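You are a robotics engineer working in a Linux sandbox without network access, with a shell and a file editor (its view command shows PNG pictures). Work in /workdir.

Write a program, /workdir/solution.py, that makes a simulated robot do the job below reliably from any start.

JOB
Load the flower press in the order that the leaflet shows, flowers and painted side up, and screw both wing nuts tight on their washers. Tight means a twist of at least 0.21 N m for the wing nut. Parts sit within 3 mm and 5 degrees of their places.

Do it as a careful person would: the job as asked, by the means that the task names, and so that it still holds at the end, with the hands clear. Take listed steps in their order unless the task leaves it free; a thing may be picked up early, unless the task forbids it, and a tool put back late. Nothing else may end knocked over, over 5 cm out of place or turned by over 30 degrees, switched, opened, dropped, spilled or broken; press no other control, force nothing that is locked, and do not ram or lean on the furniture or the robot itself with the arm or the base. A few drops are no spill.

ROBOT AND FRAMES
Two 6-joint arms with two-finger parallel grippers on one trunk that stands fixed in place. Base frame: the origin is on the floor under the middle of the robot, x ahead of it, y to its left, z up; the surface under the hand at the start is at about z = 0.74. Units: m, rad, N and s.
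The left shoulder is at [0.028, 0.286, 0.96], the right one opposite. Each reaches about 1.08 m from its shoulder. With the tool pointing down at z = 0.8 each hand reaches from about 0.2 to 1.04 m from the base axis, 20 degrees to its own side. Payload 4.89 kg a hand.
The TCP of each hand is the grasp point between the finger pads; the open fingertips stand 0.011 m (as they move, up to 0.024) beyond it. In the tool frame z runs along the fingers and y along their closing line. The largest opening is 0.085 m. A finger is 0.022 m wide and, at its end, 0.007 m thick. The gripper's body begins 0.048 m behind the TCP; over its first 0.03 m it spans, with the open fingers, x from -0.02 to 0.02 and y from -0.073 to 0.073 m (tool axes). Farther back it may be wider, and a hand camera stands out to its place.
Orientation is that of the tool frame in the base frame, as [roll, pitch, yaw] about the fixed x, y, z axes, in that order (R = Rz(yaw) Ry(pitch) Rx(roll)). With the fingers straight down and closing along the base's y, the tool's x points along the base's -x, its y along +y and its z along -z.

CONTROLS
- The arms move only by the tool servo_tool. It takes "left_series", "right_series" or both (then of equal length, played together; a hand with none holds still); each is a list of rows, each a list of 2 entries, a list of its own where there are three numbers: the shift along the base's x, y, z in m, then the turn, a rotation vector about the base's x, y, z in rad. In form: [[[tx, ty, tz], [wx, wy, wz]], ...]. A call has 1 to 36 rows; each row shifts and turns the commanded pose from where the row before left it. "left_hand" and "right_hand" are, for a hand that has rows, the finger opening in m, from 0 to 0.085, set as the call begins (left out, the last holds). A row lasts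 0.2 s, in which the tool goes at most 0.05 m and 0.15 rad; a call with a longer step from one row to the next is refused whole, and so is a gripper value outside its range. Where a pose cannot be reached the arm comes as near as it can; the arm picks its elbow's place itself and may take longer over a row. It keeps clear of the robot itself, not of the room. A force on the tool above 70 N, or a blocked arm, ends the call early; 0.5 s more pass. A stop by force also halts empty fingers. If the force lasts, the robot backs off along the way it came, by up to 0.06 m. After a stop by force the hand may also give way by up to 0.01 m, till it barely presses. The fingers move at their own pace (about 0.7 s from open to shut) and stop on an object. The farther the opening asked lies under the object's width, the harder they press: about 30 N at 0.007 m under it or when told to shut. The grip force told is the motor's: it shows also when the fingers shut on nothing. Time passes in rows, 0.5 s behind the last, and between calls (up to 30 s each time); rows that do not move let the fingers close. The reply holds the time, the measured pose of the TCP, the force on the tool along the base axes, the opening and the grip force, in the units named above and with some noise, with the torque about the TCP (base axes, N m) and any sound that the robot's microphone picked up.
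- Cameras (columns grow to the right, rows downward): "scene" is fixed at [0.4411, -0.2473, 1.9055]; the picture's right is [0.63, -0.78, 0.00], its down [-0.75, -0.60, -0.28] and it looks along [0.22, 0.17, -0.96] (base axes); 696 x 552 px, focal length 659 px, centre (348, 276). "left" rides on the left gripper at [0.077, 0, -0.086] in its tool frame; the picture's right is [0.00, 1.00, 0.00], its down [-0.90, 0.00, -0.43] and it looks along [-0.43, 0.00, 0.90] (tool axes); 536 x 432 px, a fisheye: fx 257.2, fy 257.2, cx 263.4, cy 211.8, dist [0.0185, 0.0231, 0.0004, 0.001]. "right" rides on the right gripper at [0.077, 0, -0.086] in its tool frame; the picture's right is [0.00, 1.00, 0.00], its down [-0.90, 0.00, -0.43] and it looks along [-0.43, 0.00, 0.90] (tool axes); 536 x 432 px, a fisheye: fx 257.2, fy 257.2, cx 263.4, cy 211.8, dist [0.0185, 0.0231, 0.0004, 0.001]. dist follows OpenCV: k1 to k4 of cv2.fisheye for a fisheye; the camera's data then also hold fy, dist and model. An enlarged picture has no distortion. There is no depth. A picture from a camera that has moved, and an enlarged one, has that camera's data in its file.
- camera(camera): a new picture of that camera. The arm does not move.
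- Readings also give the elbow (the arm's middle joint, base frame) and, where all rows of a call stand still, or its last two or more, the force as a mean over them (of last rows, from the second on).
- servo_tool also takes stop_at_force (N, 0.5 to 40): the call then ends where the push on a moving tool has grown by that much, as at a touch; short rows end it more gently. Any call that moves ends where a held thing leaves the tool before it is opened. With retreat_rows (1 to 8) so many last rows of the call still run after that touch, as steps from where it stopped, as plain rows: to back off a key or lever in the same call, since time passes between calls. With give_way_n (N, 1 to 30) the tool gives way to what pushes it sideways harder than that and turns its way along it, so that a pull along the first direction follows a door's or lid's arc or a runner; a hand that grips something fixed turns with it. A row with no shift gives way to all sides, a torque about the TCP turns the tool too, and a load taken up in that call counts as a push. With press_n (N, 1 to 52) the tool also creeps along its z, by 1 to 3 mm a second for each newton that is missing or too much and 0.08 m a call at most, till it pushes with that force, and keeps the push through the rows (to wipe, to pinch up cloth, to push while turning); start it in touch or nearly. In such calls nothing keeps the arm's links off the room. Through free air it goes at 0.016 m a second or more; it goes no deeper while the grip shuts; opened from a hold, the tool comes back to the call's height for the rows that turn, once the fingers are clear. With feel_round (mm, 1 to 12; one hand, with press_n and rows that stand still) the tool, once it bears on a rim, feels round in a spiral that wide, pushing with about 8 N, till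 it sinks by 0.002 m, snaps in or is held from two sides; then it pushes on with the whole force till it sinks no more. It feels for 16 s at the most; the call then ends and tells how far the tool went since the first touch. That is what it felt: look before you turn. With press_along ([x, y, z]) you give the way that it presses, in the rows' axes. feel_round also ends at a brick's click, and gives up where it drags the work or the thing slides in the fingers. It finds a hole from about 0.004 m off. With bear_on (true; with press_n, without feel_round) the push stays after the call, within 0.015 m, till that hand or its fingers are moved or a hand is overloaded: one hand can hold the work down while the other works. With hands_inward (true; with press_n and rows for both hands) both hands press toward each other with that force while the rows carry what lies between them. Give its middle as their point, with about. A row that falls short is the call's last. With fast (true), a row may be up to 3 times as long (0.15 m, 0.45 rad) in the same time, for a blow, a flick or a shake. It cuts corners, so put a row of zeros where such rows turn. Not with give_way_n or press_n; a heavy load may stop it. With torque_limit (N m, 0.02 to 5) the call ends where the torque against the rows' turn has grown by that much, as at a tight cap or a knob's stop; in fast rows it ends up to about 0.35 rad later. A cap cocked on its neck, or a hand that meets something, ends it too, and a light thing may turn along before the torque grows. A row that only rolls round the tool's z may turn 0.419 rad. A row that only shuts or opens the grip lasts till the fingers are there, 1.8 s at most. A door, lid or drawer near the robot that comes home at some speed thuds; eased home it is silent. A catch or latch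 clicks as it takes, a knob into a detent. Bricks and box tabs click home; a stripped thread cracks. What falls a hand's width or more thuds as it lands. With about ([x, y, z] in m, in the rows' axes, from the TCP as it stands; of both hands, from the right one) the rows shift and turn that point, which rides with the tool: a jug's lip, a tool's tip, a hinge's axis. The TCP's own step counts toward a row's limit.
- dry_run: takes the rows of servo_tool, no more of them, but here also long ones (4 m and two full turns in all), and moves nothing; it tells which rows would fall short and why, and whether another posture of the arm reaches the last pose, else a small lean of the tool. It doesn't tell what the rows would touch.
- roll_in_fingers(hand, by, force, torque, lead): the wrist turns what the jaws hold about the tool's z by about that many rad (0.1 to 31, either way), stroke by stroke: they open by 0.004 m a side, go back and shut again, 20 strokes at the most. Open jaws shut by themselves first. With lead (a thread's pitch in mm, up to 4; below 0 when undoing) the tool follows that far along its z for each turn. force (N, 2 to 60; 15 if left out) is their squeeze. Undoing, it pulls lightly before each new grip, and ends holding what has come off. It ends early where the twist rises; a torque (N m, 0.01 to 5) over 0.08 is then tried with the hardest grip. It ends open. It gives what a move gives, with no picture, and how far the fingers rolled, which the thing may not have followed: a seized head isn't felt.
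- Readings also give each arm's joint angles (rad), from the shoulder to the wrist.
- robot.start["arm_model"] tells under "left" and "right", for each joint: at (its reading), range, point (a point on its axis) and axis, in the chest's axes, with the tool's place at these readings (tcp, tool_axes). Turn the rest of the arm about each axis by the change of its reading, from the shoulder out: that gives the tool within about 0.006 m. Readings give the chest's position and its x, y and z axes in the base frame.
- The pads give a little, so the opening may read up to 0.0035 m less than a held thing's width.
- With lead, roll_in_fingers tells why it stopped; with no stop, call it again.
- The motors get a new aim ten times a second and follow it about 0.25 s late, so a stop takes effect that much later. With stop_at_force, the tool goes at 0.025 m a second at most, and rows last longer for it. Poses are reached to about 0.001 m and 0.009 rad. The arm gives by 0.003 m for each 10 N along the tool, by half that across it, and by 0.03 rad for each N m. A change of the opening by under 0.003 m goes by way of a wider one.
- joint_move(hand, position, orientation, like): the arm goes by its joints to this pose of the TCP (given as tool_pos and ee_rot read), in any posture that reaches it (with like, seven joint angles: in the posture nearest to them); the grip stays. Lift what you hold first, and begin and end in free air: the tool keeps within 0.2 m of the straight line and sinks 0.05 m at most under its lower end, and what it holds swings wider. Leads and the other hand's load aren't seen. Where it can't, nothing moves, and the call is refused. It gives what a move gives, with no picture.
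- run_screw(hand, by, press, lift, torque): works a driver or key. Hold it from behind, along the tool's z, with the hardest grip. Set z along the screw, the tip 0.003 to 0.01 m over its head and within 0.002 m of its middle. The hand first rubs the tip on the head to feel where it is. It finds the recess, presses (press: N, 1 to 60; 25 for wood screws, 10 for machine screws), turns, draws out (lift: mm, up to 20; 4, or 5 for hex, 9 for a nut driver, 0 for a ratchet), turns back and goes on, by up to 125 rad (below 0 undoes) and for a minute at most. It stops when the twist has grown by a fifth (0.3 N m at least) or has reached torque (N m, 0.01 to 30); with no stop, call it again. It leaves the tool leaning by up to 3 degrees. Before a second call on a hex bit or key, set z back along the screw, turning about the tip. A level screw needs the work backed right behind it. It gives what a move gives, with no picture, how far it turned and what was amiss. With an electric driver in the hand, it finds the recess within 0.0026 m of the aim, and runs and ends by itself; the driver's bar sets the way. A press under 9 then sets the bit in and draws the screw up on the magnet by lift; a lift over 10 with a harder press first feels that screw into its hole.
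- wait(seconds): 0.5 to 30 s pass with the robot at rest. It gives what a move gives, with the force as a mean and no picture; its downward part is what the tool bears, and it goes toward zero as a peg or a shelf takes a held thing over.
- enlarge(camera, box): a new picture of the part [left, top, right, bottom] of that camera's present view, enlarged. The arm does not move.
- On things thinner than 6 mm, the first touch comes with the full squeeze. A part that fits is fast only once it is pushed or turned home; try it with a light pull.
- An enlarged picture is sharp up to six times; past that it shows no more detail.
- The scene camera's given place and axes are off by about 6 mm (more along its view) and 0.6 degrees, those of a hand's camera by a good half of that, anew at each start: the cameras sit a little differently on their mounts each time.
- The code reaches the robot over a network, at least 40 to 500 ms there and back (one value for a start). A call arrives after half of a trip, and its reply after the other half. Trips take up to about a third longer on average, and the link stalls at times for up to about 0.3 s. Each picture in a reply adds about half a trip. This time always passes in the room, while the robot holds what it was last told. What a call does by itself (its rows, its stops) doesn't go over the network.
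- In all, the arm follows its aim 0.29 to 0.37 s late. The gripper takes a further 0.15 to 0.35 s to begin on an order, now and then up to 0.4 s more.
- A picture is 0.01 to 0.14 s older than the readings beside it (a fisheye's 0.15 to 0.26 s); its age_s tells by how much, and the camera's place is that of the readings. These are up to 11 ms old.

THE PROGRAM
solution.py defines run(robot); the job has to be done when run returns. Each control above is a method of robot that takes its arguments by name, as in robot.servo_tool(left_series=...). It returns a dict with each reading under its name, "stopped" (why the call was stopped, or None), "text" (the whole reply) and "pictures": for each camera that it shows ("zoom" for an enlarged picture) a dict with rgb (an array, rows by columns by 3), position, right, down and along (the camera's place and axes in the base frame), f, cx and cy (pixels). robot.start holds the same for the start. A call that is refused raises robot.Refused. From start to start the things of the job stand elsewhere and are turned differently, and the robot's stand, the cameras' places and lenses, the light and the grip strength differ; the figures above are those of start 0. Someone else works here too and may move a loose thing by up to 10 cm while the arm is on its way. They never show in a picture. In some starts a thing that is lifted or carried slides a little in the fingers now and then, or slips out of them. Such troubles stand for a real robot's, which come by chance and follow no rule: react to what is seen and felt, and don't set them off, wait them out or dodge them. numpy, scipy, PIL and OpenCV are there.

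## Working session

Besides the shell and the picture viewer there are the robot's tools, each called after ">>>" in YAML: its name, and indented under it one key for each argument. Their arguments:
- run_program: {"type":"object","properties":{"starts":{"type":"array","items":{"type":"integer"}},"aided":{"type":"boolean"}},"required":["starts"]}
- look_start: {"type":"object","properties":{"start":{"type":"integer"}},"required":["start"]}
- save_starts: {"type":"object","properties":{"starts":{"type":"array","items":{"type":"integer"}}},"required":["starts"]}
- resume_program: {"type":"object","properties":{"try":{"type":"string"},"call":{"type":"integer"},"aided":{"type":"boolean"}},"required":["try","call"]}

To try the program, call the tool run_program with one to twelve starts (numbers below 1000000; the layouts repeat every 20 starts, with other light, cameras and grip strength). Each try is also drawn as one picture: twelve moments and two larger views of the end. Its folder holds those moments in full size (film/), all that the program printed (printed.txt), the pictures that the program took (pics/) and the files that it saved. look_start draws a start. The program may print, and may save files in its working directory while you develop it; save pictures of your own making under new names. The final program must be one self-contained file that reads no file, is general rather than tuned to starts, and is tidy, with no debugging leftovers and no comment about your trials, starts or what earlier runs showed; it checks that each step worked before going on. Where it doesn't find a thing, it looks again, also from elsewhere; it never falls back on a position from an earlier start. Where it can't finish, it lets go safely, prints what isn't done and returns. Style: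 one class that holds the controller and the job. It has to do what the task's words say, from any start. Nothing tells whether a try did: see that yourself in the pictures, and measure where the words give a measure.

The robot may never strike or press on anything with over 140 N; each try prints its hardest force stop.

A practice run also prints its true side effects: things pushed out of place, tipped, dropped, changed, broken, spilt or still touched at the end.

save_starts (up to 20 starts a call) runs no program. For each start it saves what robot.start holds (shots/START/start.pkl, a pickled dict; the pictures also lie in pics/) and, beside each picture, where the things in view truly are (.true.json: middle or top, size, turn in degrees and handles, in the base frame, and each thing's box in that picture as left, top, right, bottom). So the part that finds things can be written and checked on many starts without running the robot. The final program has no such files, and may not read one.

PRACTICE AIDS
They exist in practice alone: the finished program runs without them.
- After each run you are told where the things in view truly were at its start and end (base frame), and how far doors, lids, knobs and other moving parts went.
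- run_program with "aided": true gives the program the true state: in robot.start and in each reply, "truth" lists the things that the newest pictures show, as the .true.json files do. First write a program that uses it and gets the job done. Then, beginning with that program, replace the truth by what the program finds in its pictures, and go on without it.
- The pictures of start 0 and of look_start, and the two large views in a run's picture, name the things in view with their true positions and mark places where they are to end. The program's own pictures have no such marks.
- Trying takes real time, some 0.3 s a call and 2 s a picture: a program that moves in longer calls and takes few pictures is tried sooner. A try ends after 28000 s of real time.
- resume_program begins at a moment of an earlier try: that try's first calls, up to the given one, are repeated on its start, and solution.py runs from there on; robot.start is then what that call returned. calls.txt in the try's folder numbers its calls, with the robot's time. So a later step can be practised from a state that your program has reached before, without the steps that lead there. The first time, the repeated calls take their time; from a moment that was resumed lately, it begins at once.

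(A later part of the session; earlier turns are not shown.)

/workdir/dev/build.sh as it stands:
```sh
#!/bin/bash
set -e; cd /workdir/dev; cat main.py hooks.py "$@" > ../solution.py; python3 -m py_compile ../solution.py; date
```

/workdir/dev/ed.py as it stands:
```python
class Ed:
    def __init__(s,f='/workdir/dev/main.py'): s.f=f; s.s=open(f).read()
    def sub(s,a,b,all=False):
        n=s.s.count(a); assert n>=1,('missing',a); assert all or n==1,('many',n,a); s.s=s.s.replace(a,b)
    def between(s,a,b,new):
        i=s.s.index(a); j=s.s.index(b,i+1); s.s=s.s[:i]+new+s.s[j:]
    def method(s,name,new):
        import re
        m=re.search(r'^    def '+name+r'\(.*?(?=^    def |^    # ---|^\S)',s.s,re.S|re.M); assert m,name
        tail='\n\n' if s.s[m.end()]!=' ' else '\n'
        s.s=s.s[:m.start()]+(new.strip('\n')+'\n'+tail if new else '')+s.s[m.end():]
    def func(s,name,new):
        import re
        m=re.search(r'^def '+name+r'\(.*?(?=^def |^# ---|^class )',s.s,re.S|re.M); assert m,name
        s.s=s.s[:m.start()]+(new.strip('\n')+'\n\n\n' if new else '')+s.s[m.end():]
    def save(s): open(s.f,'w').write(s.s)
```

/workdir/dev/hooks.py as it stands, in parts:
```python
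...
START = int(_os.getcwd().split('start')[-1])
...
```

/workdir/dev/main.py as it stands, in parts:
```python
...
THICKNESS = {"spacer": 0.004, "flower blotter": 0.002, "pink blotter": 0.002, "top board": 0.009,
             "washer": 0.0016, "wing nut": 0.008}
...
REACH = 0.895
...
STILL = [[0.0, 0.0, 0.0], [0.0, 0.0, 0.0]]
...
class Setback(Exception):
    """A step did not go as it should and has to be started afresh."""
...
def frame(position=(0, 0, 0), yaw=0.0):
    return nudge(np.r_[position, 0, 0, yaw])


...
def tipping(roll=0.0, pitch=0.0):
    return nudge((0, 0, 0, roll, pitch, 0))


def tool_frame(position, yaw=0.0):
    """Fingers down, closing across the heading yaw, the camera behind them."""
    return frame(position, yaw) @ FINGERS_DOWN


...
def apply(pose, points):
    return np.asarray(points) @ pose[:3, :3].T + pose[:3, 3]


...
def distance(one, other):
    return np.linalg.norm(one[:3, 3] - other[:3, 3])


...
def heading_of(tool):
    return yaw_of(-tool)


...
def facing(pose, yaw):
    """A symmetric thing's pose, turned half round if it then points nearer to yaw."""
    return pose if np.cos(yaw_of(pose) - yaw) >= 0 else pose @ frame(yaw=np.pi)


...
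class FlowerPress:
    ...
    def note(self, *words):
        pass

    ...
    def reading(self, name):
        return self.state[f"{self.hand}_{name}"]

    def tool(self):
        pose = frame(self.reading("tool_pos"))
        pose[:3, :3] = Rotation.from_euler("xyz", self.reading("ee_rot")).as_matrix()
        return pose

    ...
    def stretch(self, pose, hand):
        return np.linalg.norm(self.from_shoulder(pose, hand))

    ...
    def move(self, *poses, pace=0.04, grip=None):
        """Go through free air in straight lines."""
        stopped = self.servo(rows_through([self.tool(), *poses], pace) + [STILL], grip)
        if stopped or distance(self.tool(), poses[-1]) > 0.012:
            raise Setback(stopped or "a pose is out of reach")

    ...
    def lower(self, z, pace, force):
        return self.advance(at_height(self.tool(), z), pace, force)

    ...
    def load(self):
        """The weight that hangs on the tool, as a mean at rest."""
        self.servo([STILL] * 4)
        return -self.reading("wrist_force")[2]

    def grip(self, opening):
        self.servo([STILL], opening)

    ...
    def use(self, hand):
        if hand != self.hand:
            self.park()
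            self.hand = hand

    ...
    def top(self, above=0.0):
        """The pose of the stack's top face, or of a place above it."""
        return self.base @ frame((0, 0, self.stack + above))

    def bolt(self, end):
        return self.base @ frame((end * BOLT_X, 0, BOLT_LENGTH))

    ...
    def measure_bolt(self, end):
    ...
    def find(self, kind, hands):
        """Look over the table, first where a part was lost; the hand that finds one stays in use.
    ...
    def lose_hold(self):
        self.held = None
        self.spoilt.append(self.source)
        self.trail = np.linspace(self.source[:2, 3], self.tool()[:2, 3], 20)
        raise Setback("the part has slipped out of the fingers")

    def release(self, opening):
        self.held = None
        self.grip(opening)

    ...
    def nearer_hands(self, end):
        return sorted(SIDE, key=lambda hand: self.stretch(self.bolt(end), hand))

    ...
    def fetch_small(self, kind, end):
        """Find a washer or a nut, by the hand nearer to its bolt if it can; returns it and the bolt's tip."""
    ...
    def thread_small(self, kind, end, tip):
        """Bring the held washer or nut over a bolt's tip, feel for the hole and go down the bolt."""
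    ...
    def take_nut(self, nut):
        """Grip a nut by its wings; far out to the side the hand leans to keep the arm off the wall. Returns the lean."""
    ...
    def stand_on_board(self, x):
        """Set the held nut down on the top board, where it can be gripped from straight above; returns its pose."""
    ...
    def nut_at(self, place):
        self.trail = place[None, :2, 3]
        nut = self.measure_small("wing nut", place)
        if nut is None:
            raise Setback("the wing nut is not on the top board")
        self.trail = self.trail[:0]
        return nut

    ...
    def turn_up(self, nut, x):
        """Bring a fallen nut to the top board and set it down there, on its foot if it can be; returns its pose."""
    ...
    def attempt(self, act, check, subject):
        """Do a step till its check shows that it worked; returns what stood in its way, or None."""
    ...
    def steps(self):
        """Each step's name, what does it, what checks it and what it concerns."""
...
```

```bash
cd /workdir; cat dev/leaf.py | head -30
```

```text
import sys; sys.path.insert(0,'dev')
from base import *
import json
outs=[]
for i in range(20):
    s=pickle.load(open(f'shots/{i}/start.pkl','rb'))
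    L=None
    for c in ('scene','left','right'):
        for t in json.load(open(f'shots/{i}/pics/000_{c}.true.json'))['things']:
            if 'leaflet' in t['name']: L=t
            if 'base' in t['name']: Bs=t
    print(i,L and (L['centre'],L['size'],L['yaw']),Bs['centre'],Bs['size'],Bs['foot_top_z'], s['pictures']['left']['f'],s['pictures']['left']['dist'])
    if L is None: outs.append(np.zeros((210,300,3),np.uint8)); continue
    a=np.radians(L['yaw']); u=np.array([np.cos(a),np.sin(a),0]); n=np.array([-np.sin(a),np.cos(a),0])
    c=np.array(L['centre']); foot=c-n*0.0965; foot[2]=0.74
    v=(n*np.sin(np.radians(28))+np.array([0,0,np.cos(np.radians(28))]))
    U,V=np.meshgrid(np.linspace(-.22,.22,300),np.linspace(.30,0,210))
    P=foot+U[...,None]*u+V[...,None]*v
    uv=project(s['pictures']['scene'],P.reshape(-1,3)).reshape(210,300,2).astype(np.float32)
    outs.append(cv2.remap(s['pictures']['scene']['rgb'],uv[...,0],uv[...,1],cv2.INTER_CUBIC))
Image.fromarray(np.vstack([np.hstack(outs[r*5:r*5+5]) for r in range(4)])).save('pics/m.png')
o=[]
for i in range(20):
    s=pickle.load(open(f'shots/{i}/start.pkl','rb'))
    o.append(cv2.resize(s['pictures']['right' if i%2 else 'left']['rgb'],(322,260),interpolation=cv2.INTER_AREA))
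Image.fromarray(np.vstack([np.hstack(o[r*5:r*5+5]) for r in range(4)])).save('pics/m2.png')
```

```bash
cd /workdir; cat > dev/t47.py <<'E'
import json,numpy as np
for i in range(20):
    T={}
    for c in ('scene','left','right'):
        for t in json.load(open(f'shots/{i}/pics/000_{c}.true.json'))['things']:
            T[(t['name'],tuple(np.round(t['centre'][:2],2)))]=t
    b=[t for (n,_),t in T.items() if 'base' in n][0]
    a=np.radians(b['yaw']); u=np.array([np.cos(a),np.sin(a)]); c=np.array(b['centre'][:2])
    st=[[round(np.linalg.norm(c+e*.07*u-[.06,s*.42]),3) for s in (1,-1)] for e in (1,-1)]
    print(i,np.round(c,2),round(b['yaw']),st,'W',[list(map(float,p)) for (n,p),t in T.items() if 'washer' in n and 'tray' not in n],'N',[list(map(float,p)) for (n,p),t in T.items() if 'nut' in n and 'tray' not in n])
E
python3 dev/t47.py | sed 's/np.float64//g'
```

```text
0 [ 0.78 -0.06] 37 [[(0.887), (0.873)], [(0.841), (0.735)]] W [[0.61, 0.13], [0.6, -0.23]] N [[0.74, 0.46], [0.77, -0.57]]
1 [ 0.62 -0.09] 161 [[(0.698), (0.606)], [(0.826), (0.698)]] W [[0.54, 0.11], [0.54, -0.25]] N [[0.48, 0.24], [0.48, -0.44]]
2 [ 0.61 -0.1 ] -168 [[(0.717), (0.567)], [(0.796), (0.7)]] W [[0.54, 0.12], [0.56, -0.32]] N [[0.46, -0.02], [0.74, -0.22]]
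3 [ 0.71 -0.02] 156 [[(0.718), (0.724)], [(0.856), (0.803)]] W [[0.55, 0.15], [0.59, -0.23]] N [[0.54, -0.09], [0.52, 0.05]]
4 [0.66 0.09] 165 [[(0.617), (0.746)], [(0.753), (0.826)]] W [[0.55, 0.27], [0.52, -0.14]] N [[0.54, 0.3], [0.57, -0.27]]
5 [ 0.57 -0.08] -174 [[(0.678), (0.554)], [(0.767), (0.678)]] W [[0.51, 0.19], [0.54, -0.24]] N [[0.42, 0.2], [0.42, -0.28]]
6 [ 0.76 -0.08] 165 [[(0.795), (0.728)], [(0.926), (0.834)]] W [[0.62, 0.13], [0.63, -0.27]] N [[0.56, -0.01], [0.56, -0.14]]
7 [0.65 0.04] 36 [[(0.73), (0.819)], [(0.68), (0.68)]] W [[0.52, 0.24], [0.54, -0.24]] N [[0.44, 0.33], [0.46, -0.03]]
8 [0.76 0.03] -71 [[(0.858), (0.82)], [(0.754), (0.853)]] W [[0.62, 0.24], [0.59, -0.16]] N [[0.66, -0.06], [0.55, -0.2]]
9 [ 0.62 -0.06] -171 [[(0.694), (0.605)], [(0.785), (0.733)]] W [[0.49, 0.12], [0.49, -0.3]] N [[0.71, 0.41], [0.68, -0.15]]
10 [ 0.57 -0.05] -87 [[(0.748), (0.597)], [(0.648), (0.672)]] W [[0.49, 0.13], [0.44, -0.23]] N [[0.47, -0.01], [0.61, -0.55]]
11 [ 0.43 -0.12] -79 [[(0.717), (0.449)], [(0.589), (0.515)]] W [[0.49, 0.07], [0.44, -0.39]] N [[0.66, -0.16], [0.63, -0.23]]
12 [0.75 0.05] 37 [[(0.812), (0.906)], [(0.753), (0.766)]] W [[0.68, 0.25], [0.64, -0.19]] N [[0.58, 0.0], [0.61, 0.14]]
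13 [ 0.57 -0.06] 31 [[(0.725), (0.695)], [(0.688), (0.555)]] W [[0.6, 0.12], [0.56, -0.29]] N [[0.66, 0.47], [0.71, -0.06]]
14 [ 0.64 -0.12] -11 [[(0.846), (0.706)], [(0.728), (0.598)]] W [[0.59, 0.09], [0.59, -0.32]] N [[0.49, -0.09], [0.57, -0.21]]
15 [ 0.76 -0.01] -177 [[(0.762), (0.744)], [(0.877), (0.869)]] W [[0.62, 0.16], [0.6, -0.21]] N [[0.54, -0.03], [0.77, -0.56]]
16 [ 0.69 -0.11] -78 [[(0.878), (0.686)], [(0.768), (0.721)]] W [[0.63, 0.11], [0.63, -0.29]] N [[0.52, 0.08], [0.76, -0.62]]
17 [0.68 0.02] 150 [[(0.663), (0.732)], [(0.803), (0.79)]] W [[0.57, 0.23], [0.58, -0.17]] N [[0.48, 0.39], [0.49, -0.27]]
18 [0.57 0.02] -94 [[(0.692), (0.624)], [(0.613), (0.722)]] W [[0.45, 0.21], [0.45, -0.18]] N [[0.39, -0.0], [0.46, -0.06]]
19 [0.68 0.01] 148 [[(0.672), (0.731)], [(0.812), (0.786)]] W [[0.63, 0.19], [0.6, -0.16]] N [[0.54, 0.35], [0.53, -0.12]]
```

```bash
cd /workdir/dev; cat > e22.py <<'E'
from ed import Ed
e=Ed()
e.sub('''    def inward(self):''','''    def hand_for(self, end, spare):
        """The hand in use if it reaches a bolt with so much to spare, or else the nearer one."""
        return self.hand if self.stretch(self.bolt(end), self.hand) < REACH - spare else self.nearer_hands(end)[0]

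    def inward(self):''')
e.sub('''        if self.stretch(self.bolt(end), self.hand) > REACH - 0.03:
            self.use(self.nearer_hands(end)[0])
''','''        self.use(self.hand_for(end, 0.03))
''')
e.sub('def stand_on_board(self, x):','def stand_on_board(self):')
e.sub('self.top(THICKNESS["wing nut"]), (x, 0, 0)), yaw)','self.top(THICKNESS["wing nut"]), (-0.032, 0, 0)), yaw)')
e.sub('def turn_up(self, nut, x):','def turn_up(self, nut):')
e.sub('place = frame(apply(self.top(), (x, 0, 0)), self.inward())','place = frame(apply(self.top(), (-0.024, 0, 0)), self.inward())')
e.method('start_nut','''
    def start_nut(self, end):
        """Set a nut on a bolt, by way of the top board if it has to be turned up, gripped anew or handed over.

        One that seems to stand, but whose wings the fingers have missed, is upside down.
        """
        nut, tip = self.fetch_small("wing nut", end)
        if nut[2, 2] > 0 and self.missed is not None and distance(nut, self.missed) < 0.005:
            nut = facing(nut, -np.pi / 2) @ tipping(np.pi)
        hand = self.hand_for(end, 0.015)
        for _ in range(5):
            if nut[2, 2] < 0:
                nut = self.turn_up(nut)
            elif self.take_nut(nut) > 0.05 or self.hand != hand:
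                nut = self.stand_on_board()
            else:
                self.thread_small("wing nut", end, tip)
                self.release(0.02)
                return
            if self.hand != hand:
                self.use(hand)
                tip, nut = self.measure_bolt(end), self.nut_at(nut)
        raise Setback("the wing nut does not stand upright")
''')
e.save()
E
python3 e22.py; grep -n "def nut_at" -A9 main.py
cat > x16.py <<'E'
# mixed harness: sheet drops, washer drops / nut topples, nut handover
import random as _rd
_rng = _rd.Random(START)
def drop_on_way(d, carry, place, topple):
    servo = d.servo
    def split(rows, grip=None, **o):
        d.servo = servo
        if topple:
            servo(rows[:max(3, int(len(rows) * _rng.uniform(0.45, 0.7)))] + [STILL])
            if distance(d.tool(), d.top()) > 0.14: d.lower(0.81, 0.004, 3)
            d.move(d.tool() @ tipping(_rng.choice((-1, 1)) * 1.1))
            d.note('DROP', d.reading('tool_pos')); d.held = None; d.grip(0.03)
            d.move(tool_frame(np.r_[d.tool()[:2, 3], 0.86], heading_of(d.tool())))
        else:
            k = _rng.randint(2, len(rows) - 3)
            servo(rows[:k]); d.note('DROP', k, len(rows), d.reading('tool_pos')); d.held = None
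            servo(rows[k:k + 4], min(0.085, d.reading('width') + 0.012))
        d.lose_hold()
    d.servo = split
    carry(place)
SHARES = dict(layer=0.15, washer=0.6, nut=0.7)
HANDOVER = (6, 12, 0)
def script(d):
    carry = d.carry; find = d.find
    for name, act, check, subject in list(d.steps())[:14]:
        d.note('STEP', name)
        what = [w for w in SHARES if w in name]
        todo = [1] if what and _rng.random() < SHARES[what[0]] else []
        d.find = find
        if START % 20 in HANDOVER and 'nut 1' in name:
            todo = []; d.find = lambda kind, hands: find(kind, hands[::-1])
        dropped = bool(todo); t0 = d.robot.t; calls = [0]
        d.carry = lambda place: drop_on_way(d, carry, place, 'nut' in name) if todo and todo.pop() else carry(place)
        def act2(s):
            calls[0] += 1
            if calls[0] > 6 or d.robot.t - t0 > 450: raise Setback('harness: enough')
            act(s)
        trouble = d.attempt(act2, lambda s, laid: check(s, laid) if calls[0] <= 6 and (laid or d.robot.t - t0 < 450) else False, subject)
        if dropped or calls[0] > 1 or 'nut' in name: d.note('RESULT', name, 'dropped' if dropped else 'plain', 'OK' if trouble is None else 'FAIL', calls[0], round(d.robot.t - t0))
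        if trouble is not None and 'layer' in name: break
E
./build.sh x16.py
```

```text
1226:    def nut_at(self, place):
1227-        self.trail = place[None, :2, 3]
1228-        nut = self.measure_small("wing nut", place)
1229-        if nut is None:
1230-            raise Setback("the wing nut is not on the top board")
1231-        self.trail = self.trail[:0]
1232-        return nut
1233-
1234-    def take_fallen(self, nut):
1235-        """Grip a fallen nut; returns by how much the hand can then turn it toward its foot.
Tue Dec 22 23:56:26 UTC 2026
```

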